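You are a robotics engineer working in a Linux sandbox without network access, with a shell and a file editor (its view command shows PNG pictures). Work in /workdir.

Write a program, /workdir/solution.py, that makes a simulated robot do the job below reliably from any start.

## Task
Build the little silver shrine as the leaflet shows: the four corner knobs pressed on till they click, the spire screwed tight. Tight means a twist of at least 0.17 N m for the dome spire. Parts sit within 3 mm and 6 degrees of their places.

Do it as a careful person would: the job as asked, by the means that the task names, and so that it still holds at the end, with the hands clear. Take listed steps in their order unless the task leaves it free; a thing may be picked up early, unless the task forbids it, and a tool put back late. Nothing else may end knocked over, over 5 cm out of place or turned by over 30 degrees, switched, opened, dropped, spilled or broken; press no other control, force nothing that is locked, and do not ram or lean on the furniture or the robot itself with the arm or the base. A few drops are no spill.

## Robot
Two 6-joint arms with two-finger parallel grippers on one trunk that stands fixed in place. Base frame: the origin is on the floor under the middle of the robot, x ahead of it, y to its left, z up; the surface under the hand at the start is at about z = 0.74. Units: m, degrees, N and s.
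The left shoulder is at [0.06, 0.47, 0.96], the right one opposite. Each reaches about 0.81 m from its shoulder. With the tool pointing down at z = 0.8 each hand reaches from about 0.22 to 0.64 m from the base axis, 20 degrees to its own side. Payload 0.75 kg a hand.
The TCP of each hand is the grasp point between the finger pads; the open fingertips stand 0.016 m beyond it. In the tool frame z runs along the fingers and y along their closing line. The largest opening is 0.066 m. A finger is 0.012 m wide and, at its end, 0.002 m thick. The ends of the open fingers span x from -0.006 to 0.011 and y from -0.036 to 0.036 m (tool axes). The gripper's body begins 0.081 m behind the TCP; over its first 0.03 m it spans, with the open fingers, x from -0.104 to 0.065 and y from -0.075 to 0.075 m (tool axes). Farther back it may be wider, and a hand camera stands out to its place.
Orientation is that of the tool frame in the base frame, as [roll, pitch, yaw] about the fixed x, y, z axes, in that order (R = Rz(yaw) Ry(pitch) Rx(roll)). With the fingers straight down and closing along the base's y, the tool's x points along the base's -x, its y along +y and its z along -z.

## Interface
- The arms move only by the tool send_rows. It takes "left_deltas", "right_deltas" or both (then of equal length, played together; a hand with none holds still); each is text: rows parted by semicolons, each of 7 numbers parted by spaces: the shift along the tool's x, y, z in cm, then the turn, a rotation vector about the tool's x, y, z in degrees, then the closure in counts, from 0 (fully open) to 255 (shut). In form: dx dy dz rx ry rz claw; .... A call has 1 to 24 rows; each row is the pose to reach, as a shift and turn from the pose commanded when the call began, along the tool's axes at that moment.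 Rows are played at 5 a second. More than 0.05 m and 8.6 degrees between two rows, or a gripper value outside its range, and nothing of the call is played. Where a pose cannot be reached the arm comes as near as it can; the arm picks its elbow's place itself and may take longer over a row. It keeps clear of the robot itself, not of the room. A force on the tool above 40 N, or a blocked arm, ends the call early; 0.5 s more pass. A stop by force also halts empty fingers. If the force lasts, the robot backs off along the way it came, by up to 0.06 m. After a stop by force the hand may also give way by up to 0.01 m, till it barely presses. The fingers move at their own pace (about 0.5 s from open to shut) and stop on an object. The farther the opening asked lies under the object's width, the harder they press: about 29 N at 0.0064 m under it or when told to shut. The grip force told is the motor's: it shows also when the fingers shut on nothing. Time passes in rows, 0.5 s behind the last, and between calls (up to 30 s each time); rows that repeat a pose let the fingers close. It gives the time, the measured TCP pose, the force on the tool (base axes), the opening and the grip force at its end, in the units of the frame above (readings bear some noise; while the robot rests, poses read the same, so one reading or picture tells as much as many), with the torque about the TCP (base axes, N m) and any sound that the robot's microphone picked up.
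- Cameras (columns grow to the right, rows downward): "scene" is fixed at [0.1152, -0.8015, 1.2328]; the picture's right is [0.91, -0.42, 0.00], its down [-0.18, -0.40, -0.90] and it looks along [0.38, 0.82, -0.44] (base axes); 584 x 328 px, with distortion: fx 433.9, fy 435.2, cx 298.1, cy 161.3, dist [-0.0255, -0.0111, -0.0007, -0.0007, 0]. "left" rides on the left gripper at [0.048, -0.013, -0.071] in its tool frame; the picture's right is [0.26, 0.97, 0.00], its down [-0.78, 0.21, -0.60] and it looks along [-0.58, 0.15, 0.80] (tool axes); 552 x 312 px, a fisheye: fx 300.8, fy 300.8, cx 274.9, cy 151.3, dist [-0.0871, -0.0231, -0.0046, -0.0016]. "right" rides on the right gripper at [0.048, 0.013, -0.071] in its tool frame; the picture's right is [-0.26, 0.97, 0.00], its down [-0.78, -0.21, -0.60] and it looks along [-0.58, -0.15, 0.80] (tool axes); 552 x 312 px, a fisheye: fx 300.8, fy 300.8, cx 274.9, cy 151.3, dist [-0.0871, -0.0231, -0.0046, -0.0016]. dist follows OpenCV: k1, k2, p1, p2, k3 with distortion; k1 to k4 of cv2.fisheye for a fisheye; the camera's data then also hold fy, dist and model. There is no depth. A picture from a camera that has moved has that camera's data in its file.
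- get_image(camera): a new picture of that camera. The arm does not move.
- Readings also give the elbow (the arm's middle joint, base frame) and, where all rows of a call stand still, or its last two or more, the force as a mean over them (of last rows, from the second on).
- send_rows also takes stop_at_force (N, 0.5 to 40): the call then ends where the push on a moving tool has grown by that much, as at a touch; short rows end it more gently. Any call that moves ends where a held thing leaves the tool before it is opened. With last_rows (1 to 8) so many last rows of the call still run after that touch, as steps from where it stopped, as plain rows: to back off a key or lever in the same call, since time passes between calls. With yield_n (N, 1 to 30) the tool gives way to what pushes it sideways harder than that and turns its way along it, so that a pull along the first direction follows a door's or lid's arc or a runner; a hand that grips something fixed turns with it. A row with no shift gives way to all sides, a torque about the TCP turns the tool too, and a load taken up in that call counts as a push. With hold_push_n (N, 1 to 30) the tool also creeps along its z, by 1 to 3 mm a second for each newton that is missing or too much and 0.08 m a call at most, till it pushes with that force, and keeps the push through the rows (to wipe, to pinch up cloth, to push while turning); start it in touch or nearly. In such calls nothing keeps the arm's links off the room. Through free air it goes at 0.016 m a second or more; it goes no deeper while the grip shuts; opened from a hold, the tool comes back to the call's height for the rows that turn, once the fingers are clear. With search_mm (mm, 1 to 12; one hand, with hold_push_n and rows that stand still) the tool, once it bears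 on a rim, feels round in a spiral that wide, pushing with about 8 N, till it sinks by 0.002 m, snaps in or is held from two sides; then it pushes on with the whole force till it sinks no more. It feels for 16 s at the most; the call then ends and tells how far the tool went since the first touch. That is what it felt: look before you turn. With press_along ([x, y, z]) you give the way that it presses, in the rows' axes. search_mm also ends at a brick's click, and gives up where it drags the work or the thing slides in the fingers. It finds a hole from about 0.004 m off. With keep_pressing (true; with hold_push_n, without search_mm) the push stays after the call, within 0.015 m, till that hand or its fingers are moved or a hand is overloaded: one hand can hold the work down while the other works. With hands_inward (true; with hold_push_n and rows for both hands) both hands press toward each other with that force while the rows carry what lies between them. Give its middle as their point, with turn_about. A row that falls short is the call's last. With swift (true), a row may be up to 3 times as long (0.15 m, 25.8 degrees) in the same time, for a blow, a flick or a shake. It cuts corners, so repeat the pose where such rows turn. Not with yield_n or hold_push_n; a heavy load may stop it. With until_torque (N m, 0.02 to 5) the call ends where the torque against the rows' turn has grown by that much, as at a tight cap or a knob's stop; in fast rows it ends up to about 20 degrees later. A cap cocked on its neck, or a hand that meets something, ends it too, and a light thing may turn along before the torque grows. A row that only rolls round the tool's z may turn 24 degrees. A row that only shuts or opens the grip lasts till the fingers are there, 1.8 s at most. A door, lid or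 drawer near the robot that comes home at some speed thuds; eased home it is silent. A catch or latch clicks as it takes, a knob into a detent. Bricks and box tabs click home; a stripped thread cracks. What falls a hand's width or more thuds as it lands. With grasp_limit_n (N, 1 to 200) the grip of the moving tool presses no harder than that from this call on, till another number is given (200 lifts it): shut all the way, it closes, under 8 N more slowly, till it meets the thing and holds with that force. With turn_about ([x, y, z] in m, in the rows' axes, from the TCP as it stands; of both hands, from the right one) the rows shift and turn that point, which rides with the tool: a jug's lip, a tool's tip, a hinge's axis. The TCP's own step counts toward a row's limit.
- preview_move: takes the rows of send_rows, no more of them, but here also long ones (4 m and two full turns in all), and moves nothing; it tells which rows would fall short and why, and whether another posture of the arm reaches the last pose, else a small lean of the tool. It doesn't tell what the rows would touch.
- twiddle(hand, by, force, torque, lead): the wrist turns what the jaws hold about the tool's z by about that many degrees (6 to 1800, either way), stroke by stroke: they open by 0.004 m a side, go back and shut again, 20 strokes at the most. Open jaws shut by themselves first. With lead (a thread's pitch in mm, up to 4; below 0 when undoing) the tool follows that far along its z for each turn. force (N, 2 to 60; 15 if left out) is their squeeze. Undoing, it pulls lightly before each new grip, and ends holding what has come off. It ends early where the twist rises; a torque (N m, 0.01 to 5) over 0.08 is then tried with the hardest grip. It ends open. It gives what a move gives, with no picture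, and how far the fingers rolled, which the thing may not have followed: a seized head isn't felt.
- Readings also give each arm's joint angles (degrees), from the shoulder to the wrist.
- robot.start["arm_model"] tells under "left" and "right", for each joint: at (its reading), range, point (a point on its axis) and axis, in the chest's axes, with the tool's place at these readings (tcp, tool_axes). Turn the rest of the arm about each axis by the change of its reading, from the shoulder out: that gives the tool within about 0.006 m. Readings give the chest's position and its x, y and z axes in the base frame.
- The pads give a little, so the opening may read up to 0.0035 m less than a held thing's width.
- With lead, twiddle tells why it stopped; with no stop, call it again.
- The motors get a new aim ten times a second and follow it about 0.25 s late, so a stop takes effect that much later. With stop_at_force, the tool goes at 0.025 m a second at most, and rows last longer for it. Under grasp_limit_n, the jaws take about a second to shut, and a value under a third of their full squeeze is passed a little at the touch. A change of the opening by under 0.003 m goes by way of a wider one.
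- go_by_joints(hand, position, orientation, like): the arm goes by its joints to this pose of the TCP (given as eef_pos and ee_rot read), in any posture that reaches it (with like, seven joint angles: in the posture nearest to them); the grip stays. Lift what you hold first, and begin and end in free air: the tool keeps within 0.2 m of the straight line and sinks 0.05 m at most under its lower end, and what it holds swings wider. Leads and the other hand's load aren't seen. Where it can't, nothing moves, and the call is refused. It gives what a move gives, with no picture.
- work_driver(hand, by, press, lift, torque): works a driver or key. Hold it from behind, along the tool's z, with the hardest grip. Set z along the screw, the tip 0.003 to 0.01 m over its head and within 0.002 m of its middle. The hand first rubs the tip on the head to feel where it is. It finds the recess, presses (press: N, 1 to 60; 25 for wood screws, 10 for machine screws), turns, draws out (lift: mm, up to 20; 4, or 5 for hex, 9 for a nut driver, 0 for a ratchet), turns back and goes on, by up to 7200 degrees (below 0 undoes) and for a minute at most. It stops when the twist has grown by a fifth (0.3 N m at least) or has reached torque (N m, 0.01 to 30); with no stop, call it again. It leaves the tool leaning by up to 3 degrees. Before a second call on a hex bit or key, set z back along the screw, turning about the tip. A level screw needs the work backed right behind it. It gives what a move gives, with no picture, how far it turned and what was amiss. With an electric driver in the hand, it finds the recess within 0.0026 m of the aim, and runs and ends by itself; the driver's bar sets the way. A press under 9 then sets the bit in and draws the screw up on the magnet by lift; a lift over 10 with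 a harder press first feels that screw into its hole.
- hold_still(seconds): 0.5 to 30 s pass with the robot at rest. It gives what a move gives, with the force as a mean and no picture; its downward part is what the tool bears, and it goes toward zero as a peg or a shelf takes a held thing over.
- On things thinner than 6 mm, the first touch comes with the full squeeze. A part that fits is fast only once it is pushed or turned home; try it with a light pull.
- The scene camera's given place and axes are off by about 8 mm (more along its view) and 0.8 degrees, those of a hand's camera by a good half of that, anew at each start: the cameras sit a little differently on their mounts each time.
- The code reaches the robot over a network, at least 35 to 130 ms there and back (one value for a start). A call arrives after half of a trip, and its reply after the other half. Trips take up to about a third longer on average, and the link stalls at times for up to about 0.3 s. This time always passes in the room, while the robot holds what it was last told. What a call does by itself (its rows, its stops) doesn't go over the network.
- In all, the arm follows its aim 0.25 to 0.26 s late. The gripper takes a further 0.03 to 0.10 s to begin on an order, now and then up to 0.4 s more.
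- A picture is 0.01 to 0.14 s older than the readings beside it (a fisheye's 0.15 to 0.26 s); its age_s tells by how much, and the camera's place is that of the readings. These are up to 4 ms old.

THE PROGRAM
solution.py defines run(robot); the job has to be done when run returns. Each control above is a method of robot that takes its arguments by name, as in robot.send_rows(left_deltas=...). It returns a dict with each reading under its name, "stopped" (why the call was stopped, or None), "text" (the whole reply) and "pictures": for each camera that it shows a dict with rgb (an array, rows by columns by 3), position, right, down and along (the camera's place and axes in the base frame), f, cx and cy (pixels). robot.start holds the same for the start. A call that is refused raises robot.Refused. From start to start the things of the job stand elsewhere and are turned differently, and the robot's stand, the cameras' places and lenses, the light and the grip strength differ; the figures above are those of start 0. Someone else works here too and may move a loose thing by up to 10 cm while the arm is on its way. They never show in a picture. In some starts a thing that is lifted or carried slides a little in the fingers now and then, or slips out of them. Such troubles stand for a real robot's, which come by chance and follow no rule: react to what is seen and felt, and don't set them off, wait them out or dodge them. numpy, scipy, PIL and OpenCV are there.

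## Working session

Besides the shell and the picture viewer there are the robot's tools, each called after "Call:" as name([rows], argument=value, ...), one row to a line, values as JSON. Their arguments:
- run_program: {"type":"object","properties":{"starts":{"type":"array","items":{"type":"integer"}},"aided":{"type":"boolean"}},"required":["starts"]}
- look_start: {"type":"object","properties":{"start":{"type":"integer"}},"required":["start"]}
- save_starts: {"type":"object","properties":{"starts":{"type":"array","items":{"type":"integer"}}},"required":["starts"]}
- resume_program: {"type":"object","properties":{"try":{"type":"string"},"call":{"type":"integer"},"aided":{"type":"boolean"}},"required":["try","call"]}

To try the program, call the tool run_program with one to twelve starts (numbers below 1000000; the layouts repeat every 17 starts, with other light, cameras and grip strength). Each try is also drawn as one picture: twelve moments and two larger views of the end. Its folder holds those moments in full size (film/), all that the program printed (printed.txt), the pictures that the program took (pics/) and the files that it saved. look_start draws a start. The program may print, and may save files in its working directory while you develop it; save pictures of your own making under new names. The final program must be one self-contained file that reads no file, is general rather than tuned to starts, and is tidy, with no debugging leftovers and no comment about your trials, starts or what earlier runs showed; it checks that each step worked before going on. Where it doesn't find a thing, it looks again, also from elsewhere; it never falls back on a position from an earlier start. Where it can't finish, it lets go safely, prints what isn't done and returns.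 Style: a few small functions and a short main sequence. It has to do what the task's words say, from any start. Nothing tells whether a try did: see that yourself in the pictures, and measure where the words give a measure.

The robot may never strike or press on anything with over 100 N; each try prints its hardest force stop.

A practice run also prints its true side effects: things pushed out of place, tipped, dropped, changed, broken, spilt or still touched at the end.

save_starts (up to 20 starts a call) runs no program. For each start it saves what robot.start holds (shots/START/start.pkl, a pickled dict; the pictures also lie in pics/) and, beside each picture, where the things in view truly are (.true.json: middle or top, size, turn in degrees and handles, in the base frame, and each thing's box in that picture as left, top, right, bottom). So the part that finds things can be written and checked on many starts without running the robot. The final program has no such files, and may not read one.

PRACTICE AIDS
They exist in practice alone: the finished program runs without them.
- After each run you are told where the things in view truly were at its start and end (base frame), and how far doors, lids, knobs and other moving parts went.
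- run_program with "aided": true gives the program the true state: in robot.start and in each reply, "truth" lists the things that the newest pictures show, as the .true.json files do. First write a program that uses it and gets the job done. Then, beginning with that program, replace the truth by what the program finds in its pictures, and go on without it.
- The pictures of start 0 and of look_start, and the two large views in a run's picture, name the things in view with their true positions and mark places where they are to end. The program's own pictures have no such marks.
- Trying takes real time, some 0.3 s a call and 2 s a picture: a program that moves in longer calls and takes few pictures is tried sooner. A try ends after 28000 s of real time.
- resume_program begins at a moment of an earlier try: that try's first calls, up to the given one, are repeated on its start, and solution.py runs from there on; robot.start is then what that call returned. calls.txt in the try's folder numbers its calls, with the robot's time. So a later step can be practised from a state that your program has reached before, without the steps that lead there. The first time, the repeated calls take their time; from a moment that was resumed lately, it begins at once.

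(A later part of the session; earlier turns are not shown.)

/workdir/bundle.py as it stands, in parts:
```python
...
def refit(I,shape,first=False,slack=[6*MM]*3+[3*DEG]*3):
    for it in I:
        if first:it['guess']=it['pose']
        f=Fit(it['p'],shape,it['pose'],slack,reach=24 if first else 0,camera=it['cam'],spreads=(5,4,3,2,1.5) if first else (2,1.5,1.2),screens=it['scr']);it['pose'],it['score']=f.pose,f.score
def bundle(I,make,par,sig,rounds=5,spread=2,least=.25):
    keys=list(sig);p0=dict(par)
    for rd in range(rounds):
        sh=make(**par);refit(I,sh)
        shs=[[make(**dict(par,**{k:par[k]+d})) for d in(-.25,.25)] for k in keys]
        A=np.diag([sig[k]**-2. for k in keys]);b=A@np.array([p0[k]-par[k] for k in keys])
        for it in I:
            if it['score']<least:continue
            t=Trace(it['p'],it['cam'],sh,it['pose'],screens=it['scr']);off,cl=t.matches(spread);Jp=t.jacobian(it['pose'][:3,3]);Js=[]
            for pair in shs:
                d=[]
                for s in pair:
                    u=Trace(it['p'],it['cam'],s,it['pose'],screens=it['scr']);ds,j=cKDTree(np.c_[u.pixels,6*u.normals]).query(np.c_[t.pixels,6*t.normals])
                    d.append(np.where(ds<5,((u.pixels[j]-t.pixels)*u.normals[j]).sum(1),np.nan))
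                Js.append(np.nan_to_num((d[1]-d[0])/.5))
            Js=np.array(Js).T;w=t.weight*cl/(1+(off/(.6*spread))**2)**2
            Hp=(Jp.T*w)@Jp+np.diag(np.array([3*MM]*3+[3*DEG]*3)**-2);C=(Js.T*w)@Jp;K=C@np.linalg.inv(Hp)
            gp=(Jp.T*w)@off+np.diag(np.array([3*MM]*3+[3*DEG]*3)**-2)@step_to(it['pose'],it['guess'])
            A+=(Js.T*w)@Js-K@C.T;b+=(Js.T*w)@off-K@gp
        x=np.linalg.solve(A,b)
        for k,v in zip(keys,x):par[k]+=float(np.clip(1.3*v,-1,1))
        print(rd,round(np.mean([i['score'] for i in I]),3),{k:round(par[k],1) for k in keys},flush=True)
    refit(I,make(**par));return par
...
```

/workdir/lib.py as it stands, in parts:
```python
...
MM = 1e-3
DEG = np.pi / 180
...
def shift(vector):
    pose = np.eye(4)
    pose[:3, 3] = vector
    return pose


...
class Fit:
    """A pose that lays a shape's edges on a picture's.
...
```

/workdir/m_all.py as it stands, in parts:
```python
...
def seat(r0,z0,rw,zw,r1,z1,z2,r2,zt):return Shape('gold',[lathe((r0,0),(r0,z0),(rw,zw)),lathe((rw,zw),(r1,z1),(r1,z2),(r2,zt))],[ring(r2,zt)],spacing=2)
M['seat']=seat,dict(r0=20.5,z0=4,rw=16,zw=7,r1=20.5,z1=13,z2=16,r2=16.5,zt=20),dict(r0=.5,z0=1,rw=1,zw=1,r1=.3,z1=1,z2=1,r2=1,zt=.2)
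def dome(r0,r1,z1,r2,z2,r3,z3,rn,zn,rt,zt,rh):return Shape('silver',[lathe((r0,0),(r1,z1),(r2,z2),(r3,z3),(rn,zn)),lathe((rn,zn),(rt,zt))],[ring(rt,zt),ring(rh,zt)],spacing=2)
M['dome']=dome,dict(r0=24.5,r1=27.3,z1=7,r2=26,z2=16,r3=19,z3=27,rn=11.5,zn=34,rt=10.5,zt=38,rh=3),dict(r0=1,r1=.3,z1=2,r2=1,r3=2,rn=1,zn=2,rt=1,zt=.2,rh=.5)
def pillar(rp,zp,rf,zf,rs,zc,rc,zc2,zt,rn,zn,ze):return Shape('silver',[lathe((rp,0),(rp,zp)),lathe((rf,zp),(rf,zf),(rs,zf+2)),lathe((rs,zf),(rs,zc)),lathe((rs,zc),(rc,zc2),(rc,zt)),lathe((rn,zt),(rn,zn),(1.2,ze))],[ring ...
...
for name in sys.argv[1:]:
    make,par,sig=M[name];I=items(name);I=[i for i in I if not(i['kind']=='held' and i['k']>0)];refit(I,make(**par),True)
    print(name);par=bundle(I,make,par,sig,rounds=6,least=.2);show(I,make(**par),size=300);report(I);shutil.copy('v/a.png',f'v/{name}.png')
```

View /workdir/v/pillar.png

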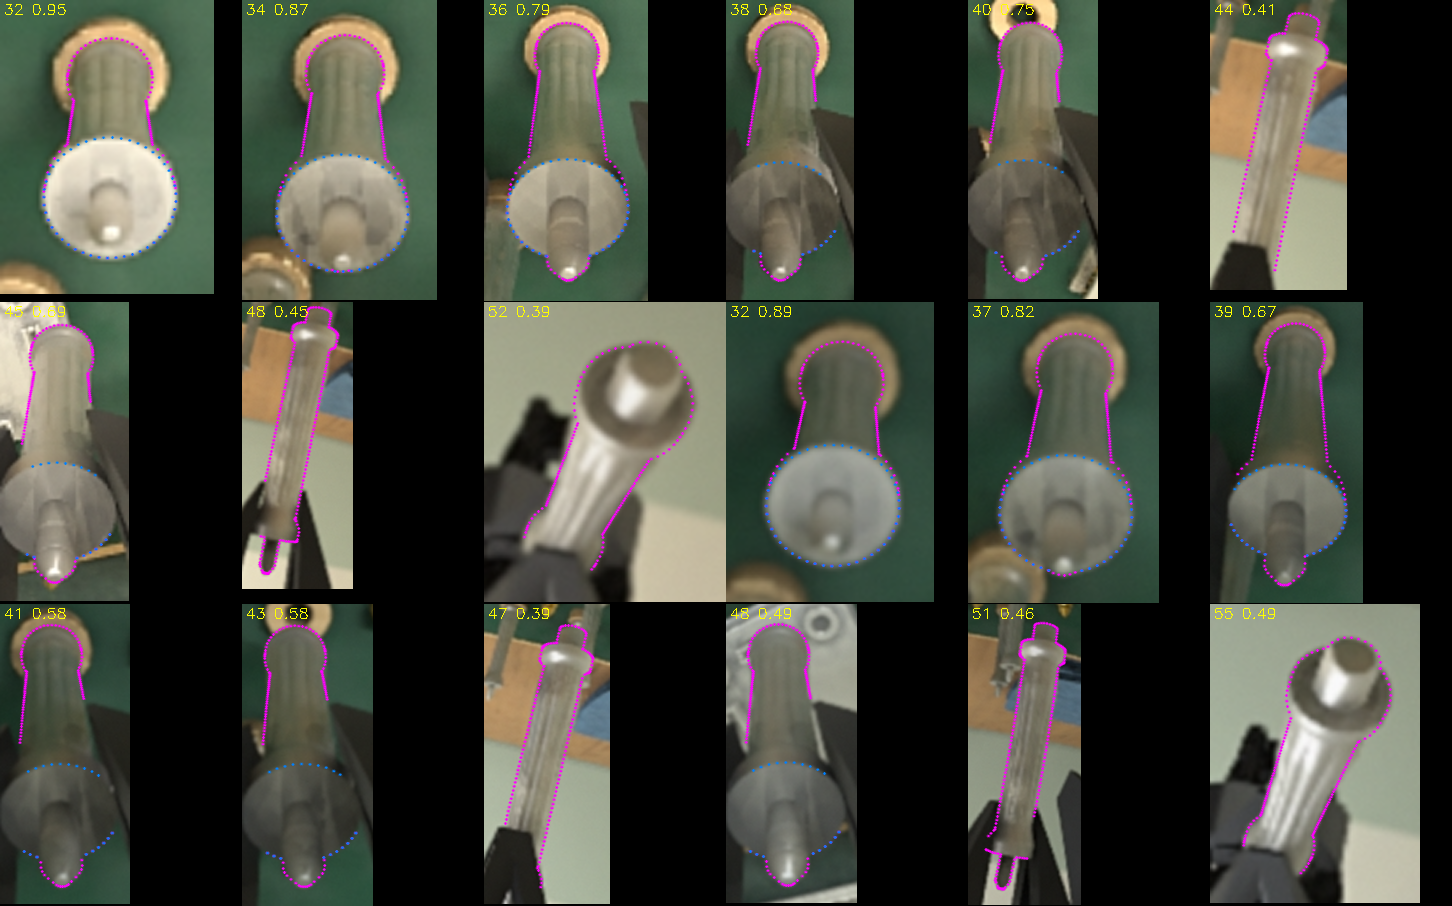

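View /workdir/v/panel.png

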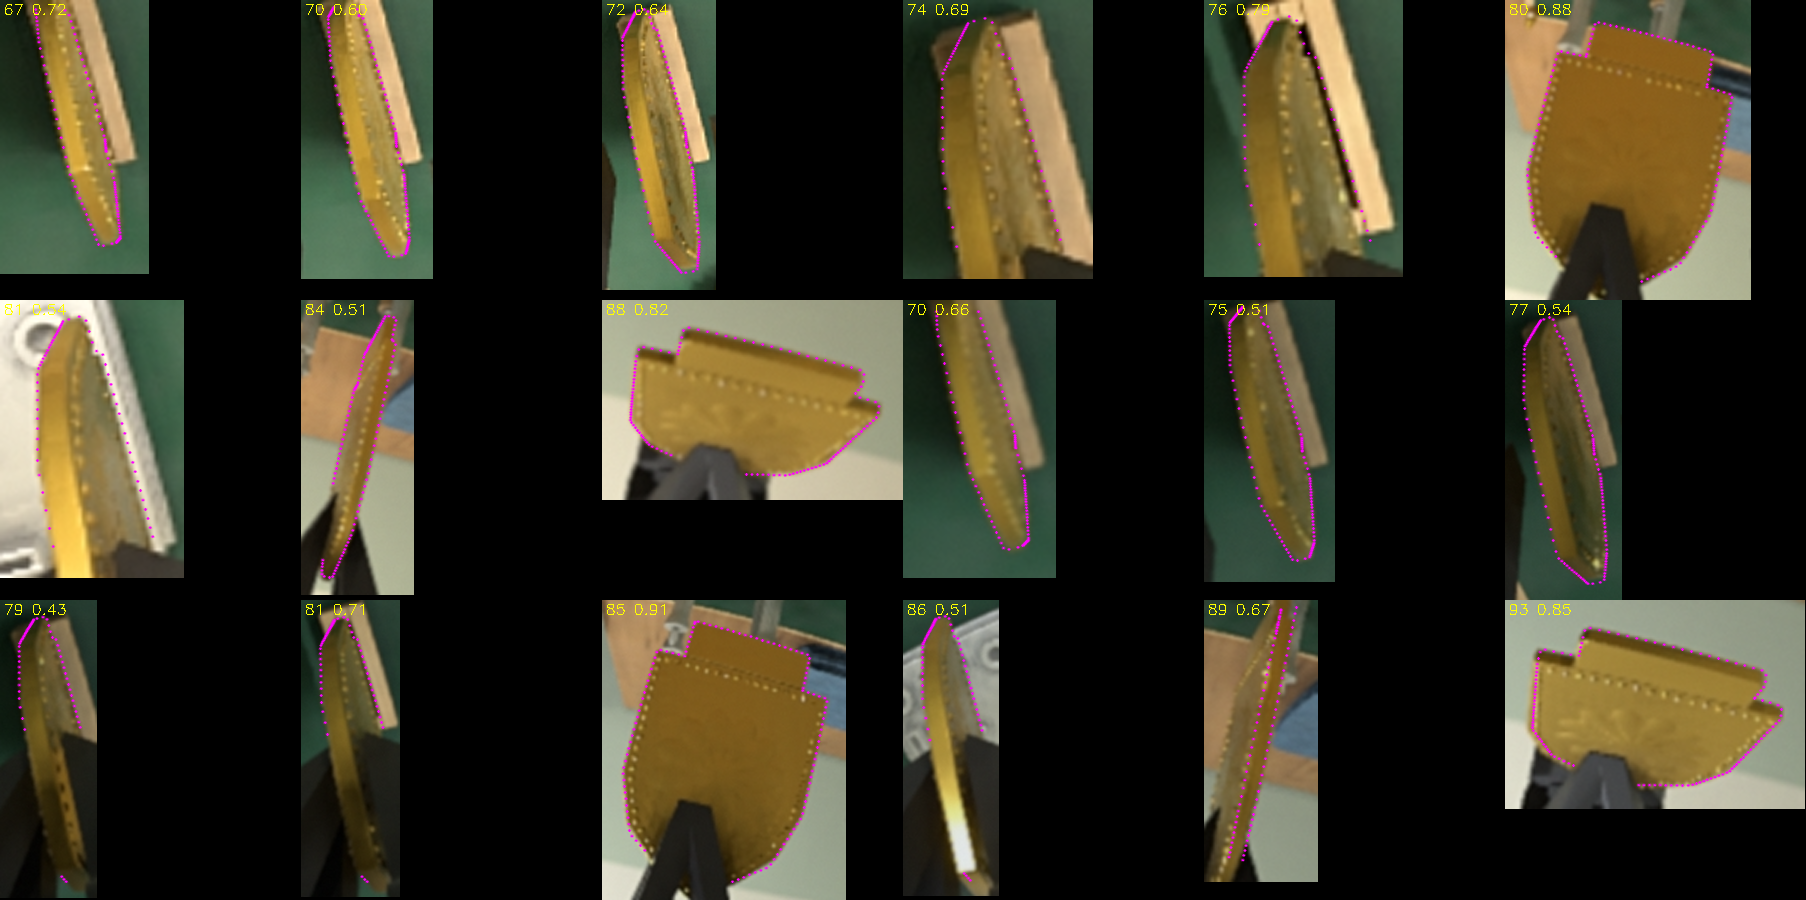

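View /workdir/v/dome.png

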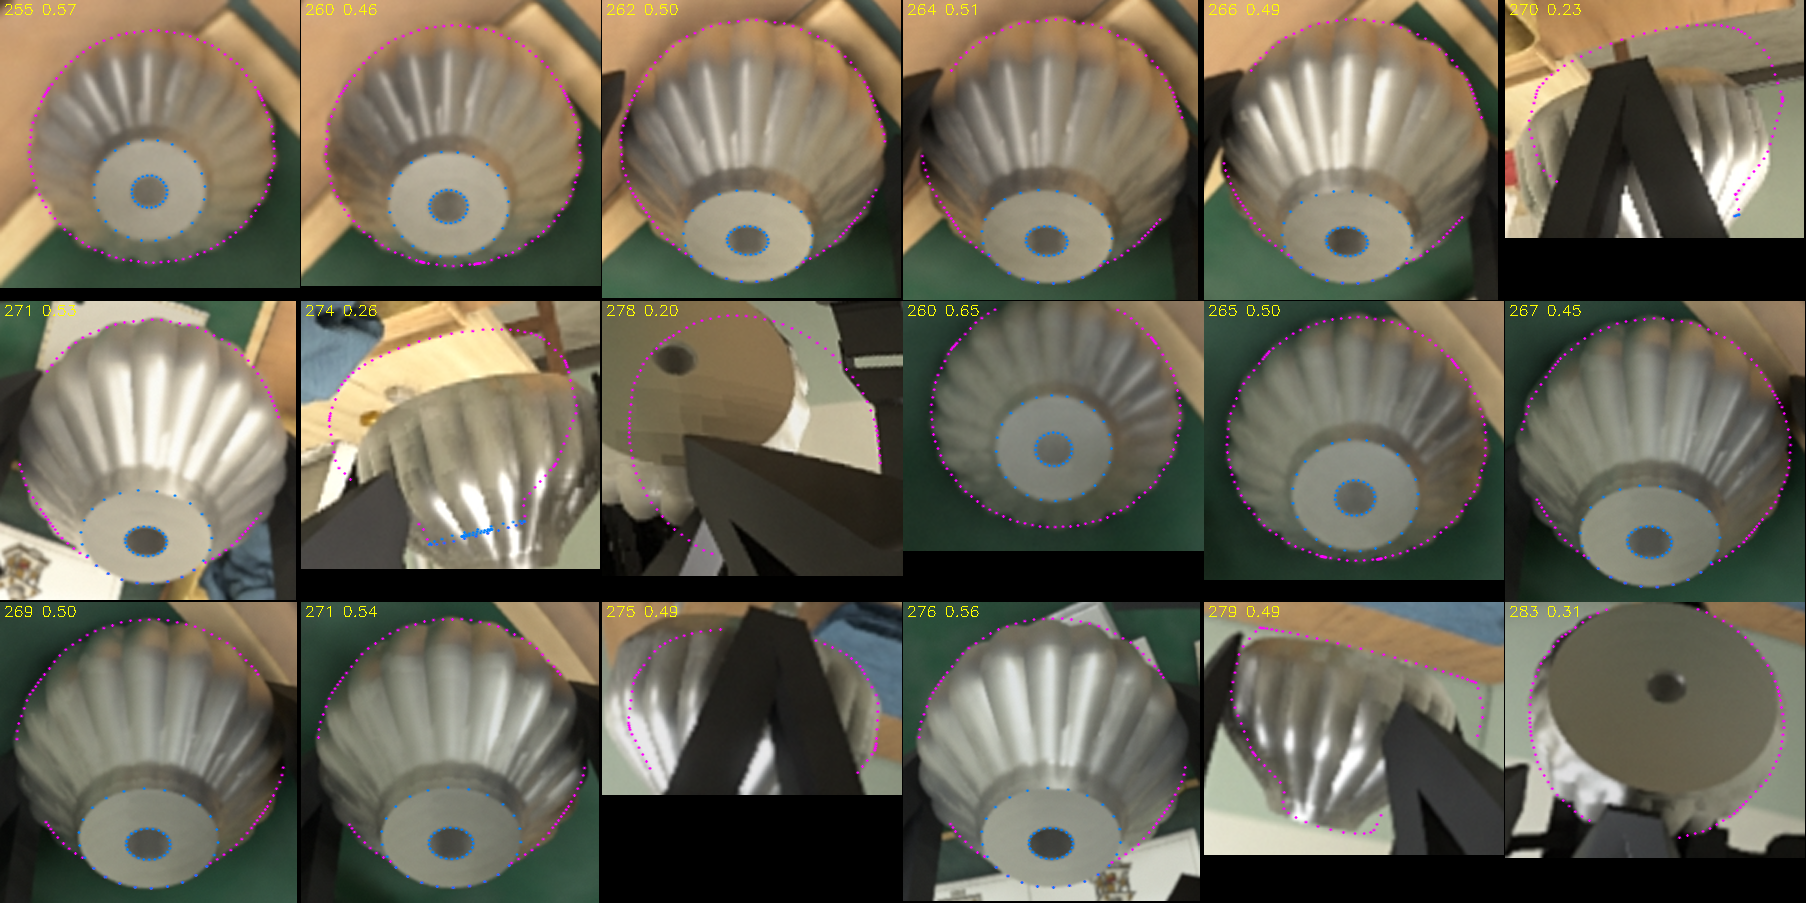

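View /workdir/v/seat.png

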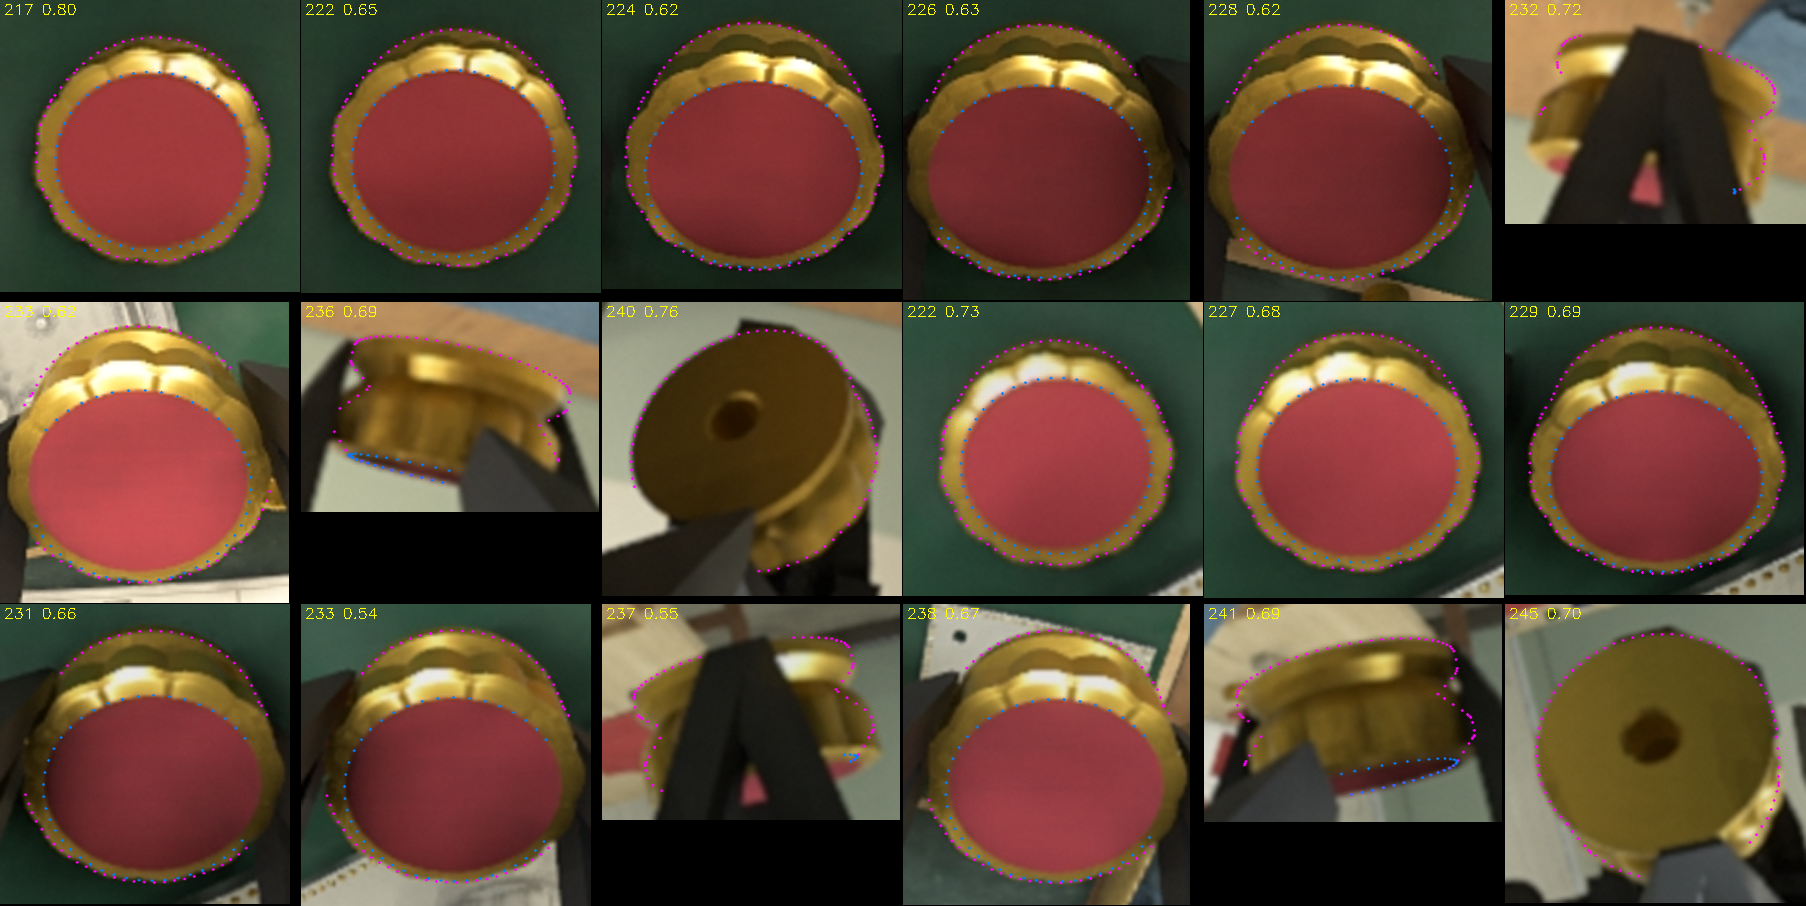

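```bash
cd /workdir; export OMP_NUM_THREADS=1; python3 - <<'E'
s=open('bundle.py').read()
s=s.replace("""        f=Fit(it['p'],shape,it['pose'],slack,reach=24 if first else 0,camera=it['cam'],spreads=(5,4,3,2,1.5) if first else (2,1.5,1.2),screens=it['scr']);it['pose'],it['score']=f.pose,f.score""",
"""        sl=[6*MM]*3+[(.3 if it['kind']=='own' and it['k']<3 else 1.5)*DEG]*3
        G=[it['pose']]
        if first and it['kind']=='side':G=[shift(np.array([x,y,z])*9*MM)@it['pose'] for x in(-1,0,1) for y in(-1,0,1) for z in(-1,0,1)]
        f=max((Fit(it['p'],shape,g,sl,reach=24 if first and len(G)==1 else 0,camera=it['cam'],spreads=(6,5,4,3,2,1.5) if first else (2,1.5,1.2),screens=it['scr']) for g in G),key=lambda f:f.score);it['pose'],it['score']=f.pose,f.score
        if it['kind']=='own' and it['k']<3:it['pose'][:3,:3]=it['guess'][:3,:3]""")
s=s.replace("Hp=(Jp.T*w)@Jp+np.diag(np.array([3*MM]*3+[3*DEG]*3)**-2)","PR=np.diag(np.array([3*MM]*3+[(.3 if it['kind']=='own' and it['k']<3 else 2)*DEG]*3)**-2);Hp=(Jp.T*w)@Jp+PR").replace("np.diag(np.array([3*MM]*3+[3*DEG]*3)**-2)@step_to","PR@step_to")
open('bundle.py','w').write(s)
s=open('m_all.py').read()
s=s.replace("dict(r0=20.5,z0=4,rw=16,zw=7,r1=20.5,z1=13,z2=16,r2=16.5,zt=20),dict(r0=.5,z0=1,rw=1,zw=1,r1=.3,z1=1,z2=1,r2=1,zt=.2)","dict(r0=21,z0=3.5,rw=17.5,zw=6,r1=20.5,z1=15,z2=17.5,r2=17,zt=20),dict(r0=.1,z0=1,rw=1,zw=1,r1=.3,z1=1,z2=1,r2=1,zt=.2)")
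s=s.replace("dict(r0=24.5,r1=27.3,z1=7,r2=26,z2=16,r3=19,z3=27,rn=11.5,zn=34,rt=10.5,zt=38,rh=3),dict(r0=1,r1=.3,z1=2,r2=1,r3=2,rn=1,zn=2,rt=1,zt=.2,rh=.5)","dict(r0=24,r1=27.3,z1=7,r2=27,z2=15,r3=19,z3=27,rn=11.5,zn=35,rt=11,zt=38,rh=3.4),dict(r0=1,r1=.2,z1=2,r2=.3,z2=2,r3=2,rn=1,zn=2,rt=1,zt=.2,rh=.5)")
open('m_all.py','w').write(s)
E
python3 m_all.py seat > /tmp/m1.txt 2>&1 & python3 m_all.py dome > /tmp/m2.txt 2>&1; wait; cat /tmp/m1.txt /tmp/m2.txt | grep -v '^[0-4] ' | cut -c1-170
```

```text
seat
5 0.713 {'r0': 20.8, 'z0': 3.0, 'rw': 17.4, 'zw': 5.8, 'r1': 21.6, 'z1': 15.1, 'z2': 18.3, 'r2': 17.7, 'zt': 19.6}
217 own 0 0.88 [ 0.97 -0.27 -2.6   0.    0.    0.  ] in hand [-1.27 -3.49 91.13]
222 own 1 0.81 [ 1.   -0.25 -1.11  0.    0.    0.  ] in hand [-0.37 -0.92 58.1 ]
224 own 2 0.72 [ 0.72 -0.29 -0.56  0.    0.    0.  ] in hand [-2.09 -1.34 18.11]
226 own 3 0.76 [ 0.47  1.47 -0.41 -0.11 -0.69  0.37] in hand [-2.66 -0.52 17.87]
228 own 4 0.71 [ 0.48  1.41 -0.42 -0.28 -0.71  1.46] in hand [-2.64 -0.58 17.86]
232 side 0 0.64 [  4.18 -11.01   0.31   1.8    0.33   0.18] in hand [ -5.64 -12.5   17.23]
233 held 0 0.81 [ 0.03  1.23  0.59 -0.05  1.04  0.65] in hand [-1.49 -0.26 16.86]
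236 side 1 0.6 [-0.94 -1.1   3.19 -0.6   0.25 -0.38] in hand [-0.25 -0.71 14.27]
240 side 2 0.36 [ 4.85 -7.3   5.45  0.54  0.81  2.01] in hand [-5.85 -0.59  8.16]
222 own 0 0.86 [-1.87  0.12 -2.33  0.    0.    0.  ] in hand [ 1.77  1.66 92.75]
227 own 1 0.86 [-1.84  0.19 -1.34  0.    0.    0.  ] in hand [ 1.18  0.05 56.24]
229 own 2 0.76 [-1.86  0.38  0.17  0.    0.    0.  ] in hand [-1.21 -1.35 18.38]
231 own 3 0.77 [-2.31 -0.71 -0.35 -1.14 -0.2  -0.22] in hand [-1.6   0.48 18.56]
233 own 4 0.71 [-3.51  0.25  0.98 -0.05  1.28  0.08] in hand [-0.05  0.26 17.27]
237 side 0 0.55 [-0.84  0.62  1.32 -1.79 -0.75 -0.16] in hand [-1.79  3.29 16.9 ]
238 held 0 0.76 [-2.46 -2.5   0.93 -1.07  0.67 -1.25] in hand [-0.17  0.17 17.28]
241 side 1 0.68 [ 1.1  -1.72  4.94 -0.42 -0.61  0.25] in hand [-4.41  3.65 13.27]
245 side 2 0.64 [-1.74 -0.05  4.66 -0.53  1.14 -1.55] in hand [-0.89 -1.39 15.92]
dome
5 0.444 {'r0': 23.6, 'r1': 27.6, 'z1': 5.1, 'r2': 27.7, 'z2': 15.7, 'r3': 18.8, 'rn': 11.5, 'zn': 35.8, 'rt': 11.0, 'zt': 38.1, 'rh': 3.5}
255 own 0 0.5 [-2.69  0.85  6.48  0.    0.    0.  ] in hand [ 1.89 -1.17 84.29]
260 own 1 0.35 [-2.36  0.9   5.02  0.    0.    0.  ] in hand [ 3.74 -1.24 51.62]
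262 own 2 0.47 [-2.5   1.21  3.75  0.    0.    0.  ] in hand [ 1.72 -1.04 15.44]
264 own 3 0.49 [-0.48  1.31  4.13  0.51 -2.32  0.16] in hand [ 0.93  0.68 14.66]
266 own 4 0.45 [-0.91  1.48  4.28  0.59 -1.78 -0.41] in hand [ 1.29  0.37 14.51]
270 side 0 0.38 [ 6.63 11.83 -1.38 -0.17 -0.54 -0.33] in hand [-7.12 12.2  20.16]
271 held 0 0.47 [-1.48  0.06  4.06  1.94 -0.35 -0.89] in hand [ 1.07  0.47 14.74]
274 side 1 0.37 [-1.17 -3.09  2.64 -1.01 -1.7   0.13] in hand [-3.39 -1.06 16.12]
278 side 2 0.26 [  4.92 -13.27 -12.7   -0.29   0.4    0.08] in hand [-6.34  4.94 36.28]
260 own 0 0.55 [-2.5  -2.32  4.96  0.    0.    0.  ] in hand [ 3.63 -0.51 84.36]
265 own 1 0.42 [-2.4  -3.05  3.76  0.    0.    0.  ] in hand [ 2.34 -0.21 50.08]
267 own 2 0.45 [-1.92 -2.84  2.9   0.    0.    0.  ] in hand [ 2.88 -0.71 15.42]
269 own 3 0.48 [-3.35 -1.89  3.01  0.19  0.31  0.47] in hand [ 2.71  0.15 15.3 ]
271 own 4 0.52 [-3.21 -1.95  3.03  0.12  0.06  0.02] in hand [ 2.72  0.   15.31]
275 side 0 0.51 [ 4.58 -9.87  0.18 -1.54  2.04  0.07] in hand [ -5.06 -11.91  18.12]
276 held 0 0.54 [-3.6   2.33  2.97  0.52  0.48 -1.03] in hand [ 3.13  0.27 15.32]
279 side 1 0.36 [  2.34 -10.86  -0.63   2.49  -1.82  -0.08] in hand [ 9.99 -5.74 18.88]
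283 side 2 0.33 [-3.84  6.03  1.98  0.73  0.95  0.28] in hand [ 3.39  2.66 22.51]
```

View /workdir/v/dome.png

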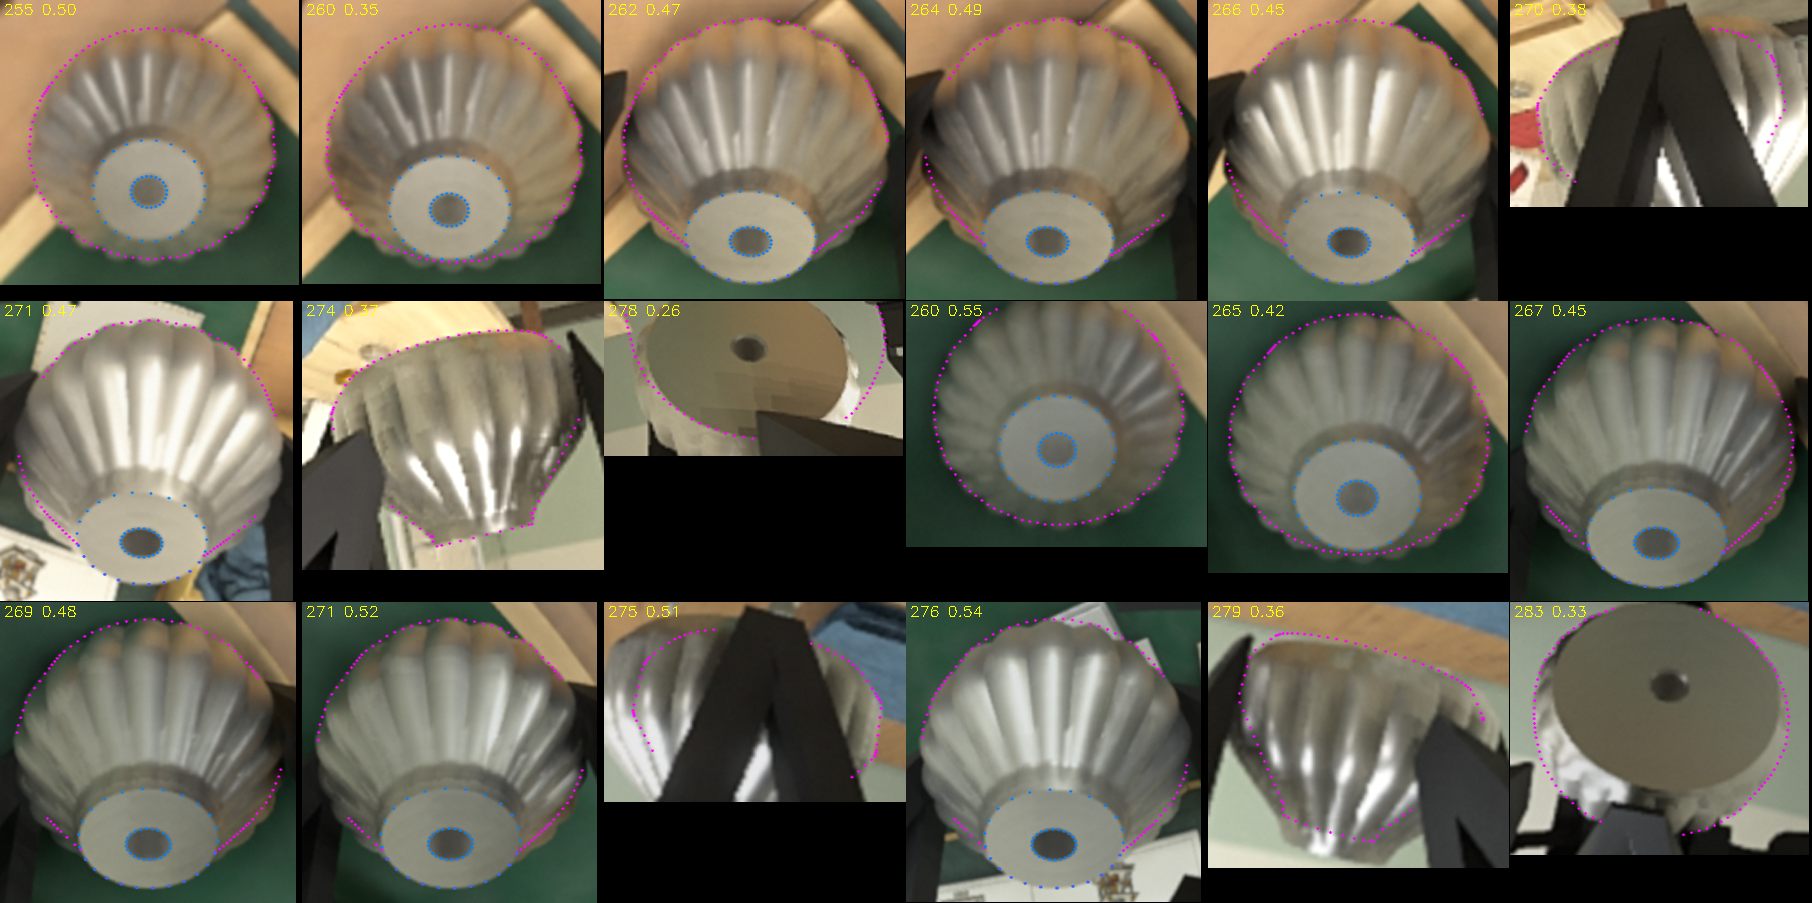

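```bash
cd /workdir; export OMP_NUM_THREADS=1; python3 - <<'E'
s=open('bundle.py').read()
s=s.replace("it['pose'][:3,:3]=it['guess'][:3,:3]","it['pose'][:3,:3]=it['guess'][:3,:3]")
s=s.replace("if first:it['guess']=it['pose']","if first:it['guess']=shift((it['kind']=='own')*1.2*MM*Z)@it['pose']")
s=s.replace("PR=np.diag(np.array([3*MM]*3+","PR=np.diag(np.array([3*MM,3*MM,(.3 if it['kind']=='own' and it['k']<3 else 3)*MM]+")
open('bundle.py','w').write(s)
s=open('m_all.py').read()
s=s.replace("dict(r0=24,r1=27.3,z1=7,r2=27,z2=15,r3=19,z3=27,rn=11.5,zn=35,rt=11,zt=38,rh=3.4),dict(r0=1,r1=.2,z1=2,r2=.3,z2=2,r3=2,rn=1,zn=2,rt=1,zt=.2,rh=.5)","dict(r0=24.5,r1=28.4,z1=7,r2=28.4,z2=16,r3=21,z3=27,rn=11.8,zn=35,rt=11.4,zt=38,rh=3.5),dict(r0=1,r1=1,z1=2,r2=1,z2=2,r3=2,rn=1,zn=2,rt=1,zt=.1,rh=.5)")
s=s.replace("I=[i for i in I if not(i['kind']=='held' and i['k']>0)]","I=[i for i in I if not(i['kind']=='held' and i['k']>0) and not(i['kind']=='side' and name in('seat','dome','spire'))]")
open('m_all.py','w').write(s)
E
python3 m_all.py seat spire > /tmp/m1.txt 2>&1 & python3 m_all.py dome roof > /tmp/m2.txt 2>&1; wait; cat /tmp/m1.txt /tmp/m2.txt | grep -v '^[0-4] ' | grep -v side | cut -c1-170
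```

```text
seat
5 0.777 {'r0': 20.6, 'z0': 3.5, 'rw': 17.5, 'zw': 6.0, 'r1': 21.2, 'z1': 15.0, 'z2': 17.9, 'r2': 17.4, 'zt': 19.2}
217 own 0 0.89 [ 0.27 -0.47 -1.11  0.    0.    0.  ] in hand [-0.56 -3.25 88.45]
222 own 1 0.8 [ 0.33 -0.45 -0.16  0.    0.    0.  ] in hand [ 0.31 -0.72 55.96]
224 own 2 0.69 [-0.04 -0.53 -0.17  0.    0.    0.  ] in hand [-1.32 -1.11 16.53]
226 own 3 0.77 [-0.19  1.21 -0.12 -0.18 -0.93  0.4 ] in hand [-1.97 -0.37 16.37]
228 own 4 0.72 [-0.14  1.24 -0.15 -0.18 -0.95  1.27] in hand [-2.01 -0.37 16.41]
233 held 0 0.81 [-0.6   1.42  2.03 -0.1   0.79  0.71] in hand [-0.86 -0.07 15.42]
222 own 0 0.85 [-2.59  0.58 -0.72  0.    0.    0.  ] in hand [ 2.6   1.44 89.94]
227 own 1 0.85 [-2.58  0.67 -0.27  0.    0.    0.  ] in hand [ 2.03 -0.17 53.97]
229 own 2 0.74 [-2.66  0.95  0.7   0.    0.    0.  ] in hand [-0.24 -1.55 16.65]
231 own 3 0.76 [-2.95 -0.28 -0.02 -1.23 -0.44 -0.24] in hand [-0.84  0.29 17.04]
233 own 4 0.7 [-4.2   0.65  1.36 -0.22  1.16  0.18] in hand [ 0.73  0.02 15.7 ]
238 held 0 0.75 [-3.2  -2.7   2.45 -1.02  0.44 -1.31] in hand [ 0.58 -0.03 15.75]
spire
5 0.88 {'r0': 12.8, 'z1': 12.9, 'z2': 14.9, 'rn': 6.6, 'rb': 10.9, 'zb': 24.5, 'zt': 50.1, 'rt': 1.0}
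179 own 0 0.96 [ 0.22  2.22 -1.35  0.    0.    0.  ] in hand [31.68  3.69 83.06]
184 own 1 0.97 [ 0.22  2.23 -0.26  0.    0.    0.  ] in hand [18.21  3.16 50.18]
186 own 2 0.87 [-0.22  2.36  0.28  0.    0.    0.  ] in hand [ 6.64  1.01 17.54]
188 own 3 0.84 [-0.6   0.22  0.65 -1.49 -0.27  0.37] in hand [ 6.98  0.13 16.87]
190 own 4 0.82 [-0.61  0.19  0.54 -1.28  0.24  0.4 ] in hand [ 7.06  0.1  16.98]
195 held 0 0.91 [-0.02 -0.07  1.72 -0.8   0.44  0.81] in hand [ 7.07  0.25 17.09]
184 own 0 0.85 [-0.43 -1.04  0.08  0.    0.    0.  ] in hand [ 0.65 -0.98 85.34]
189 own 1 0.89 [ 0.03 -1.05  0.2   0.    0.    0.  ] in hand [ 1.12 -1.48 55.  ]
191 own 2 0.84 [ 0.29 -1.33  0.65  0.    0.    0.  ] in hand [-2.    0.26 17.23]
193 own 3 0.82 [ 1.01 -1.04  0.39 -0.01 -0.    0.08] in hand [-1.64 -0.4  17.04]
195 own 4 0.89 [ 1.02 -0.99 -0.46 -1.1   1.16 -0.33] in hand [-1.7  -0.38 17.88]
200 held 0 0.88 [-0.16 -1.4   1.38 -0.04 -0.08  0.1 ] in hand [-1.88 -0.4  17.25]
dome
5 0.521 {'r0': 24.5, 'r1': 28.7, 'z1': 6.3, 'r2': 28.4, 'z2': 17.7, 'r3': 21.6, 'rn': 11.8, 'zn': 35.0, 'rt': 11.3, 'zt': 38.1, 'rh': 3.6}
255 own 0 0.55 [-1.22 -0.84 -0.26  0.    0.    0.  ] in hand [-0.32 -0.77 89.83]
260 own 1 0.45 [-1.08 -0.53  0.74  0.    0.    0.  ] in hand [ 1.87 -0.86 54.72]
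262 own 2 0.52 [-1.37 -0.13  0.82  0.    0.    0.  ] in hand [-0.02 -0.77 17.17]
264 own 3 0.51 [-0.23  0.1   1.55  0.28 -1.22  0.09] in hand [-0.24  0.26 16.04]
266 own 4 0.53 [-0.28  0.16  1.53  0.41 -1.07 -0.3 ] in hand [-0.16  0.23 16.06]
271 held 0 0.55 [ 0.03 -0.35  2.65  0.87 -0.49 -0.75] in hand [-0.45  0.06 16.13]
260 own 0 0.58 [-1.22 -1.   -1.43  0.    0.    0.  ] in hand [ 1.89 -1.11 89.55]
265 own 1 0.47 [-1.36 -1.82 -0.28  0.    0.    0.  ] in hand [ 0.77 -0.61 52.91]
267 own 2 0.49 [-1.05 -1.78  0.37  0.    0.    0.  ] in hand [ 1.55 -1.03 16.74]
269 own 3 0.52 [-2.64 -0.74  0.46  0.4   0.62  0.07] in hand [ 1.35  0.02 16.64]
271 own 4 0.5 [-2.45 -0.59  0.38  0.58  0.36  0.35] in hand [ 1.14 -0.09 16.73]
276 held 0 0.59 [-2.12  2.23  1.61  0.95  0.26 -1.76] in hand [ 1.64  0.18 16.66]
roof
5 0.67 {'hx': 66.5, 'hy': 56.4, 't': 4.7, 'rd': 25.3, 'zd': 20.2, 'rs': 2.9, 'zs': 69.2, 'rh': 4.1, 'cx': 47.4, 'cy': 37.2}
291 own 0 0.89 [-1.08  1.54  0.14  0.    0.    0.  ] in hand [ 0.55  1.46 88.94]
296 own 1 0.82 [-1.27  2.01  0.68  0.    0.    0.  ] in hand [ 1.82  0.87 56.66]
298 own 2 0.74 [-1.19  1.65  0.4   0.    0.    0.  ] in hand [ 1.05  0.62 21.52]
300 own 3 0.75 [-1.53  1.23  0.35 -0.17  0.03  0.34] in hand [ 1.19  0.05 21.56]
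302 own 4 0.75 [-1.45  1.18  0.43 -0.35 -0.28  0.42] in hand [ 1.13  0.09 21.52]
307 held 0 0.51 [-2.23 -0.4   0.47 -0.56  1.23  0.94] in hand [ 1.47 -0.08 22.64]
298 own 0 0.84 [-2.86  2.67 -0.37  0.    0.    0.  ] in hand [ 1.97  2.98 86.07]
303 own 1 0.78 [-2.87  2.53 -0.15  0.    0.    0.  ] in hand [ 4.91  0.81 57.05]
305 own 2 0.73 [-2.82  2.44 -0.04  0.    0.    0.  ] in hand [ 3.25  0.84 21.65]
307 own 3 0.73 [-3.83  0.93 -0.11 -0.34  0.19  1.18] in hand [ 3.33  0.11 21.62]
309 own 4 0.73 [-3.81  0.93  0.03 -0.4   0.07  1.2 ] in hand [ 3.37  0.15 21.56]
314 held 0 0.42 [-1.68 -0.71 -0.57 -0.14  0.84  2.59] in hand [ 1.57  1.31 23.27]
```

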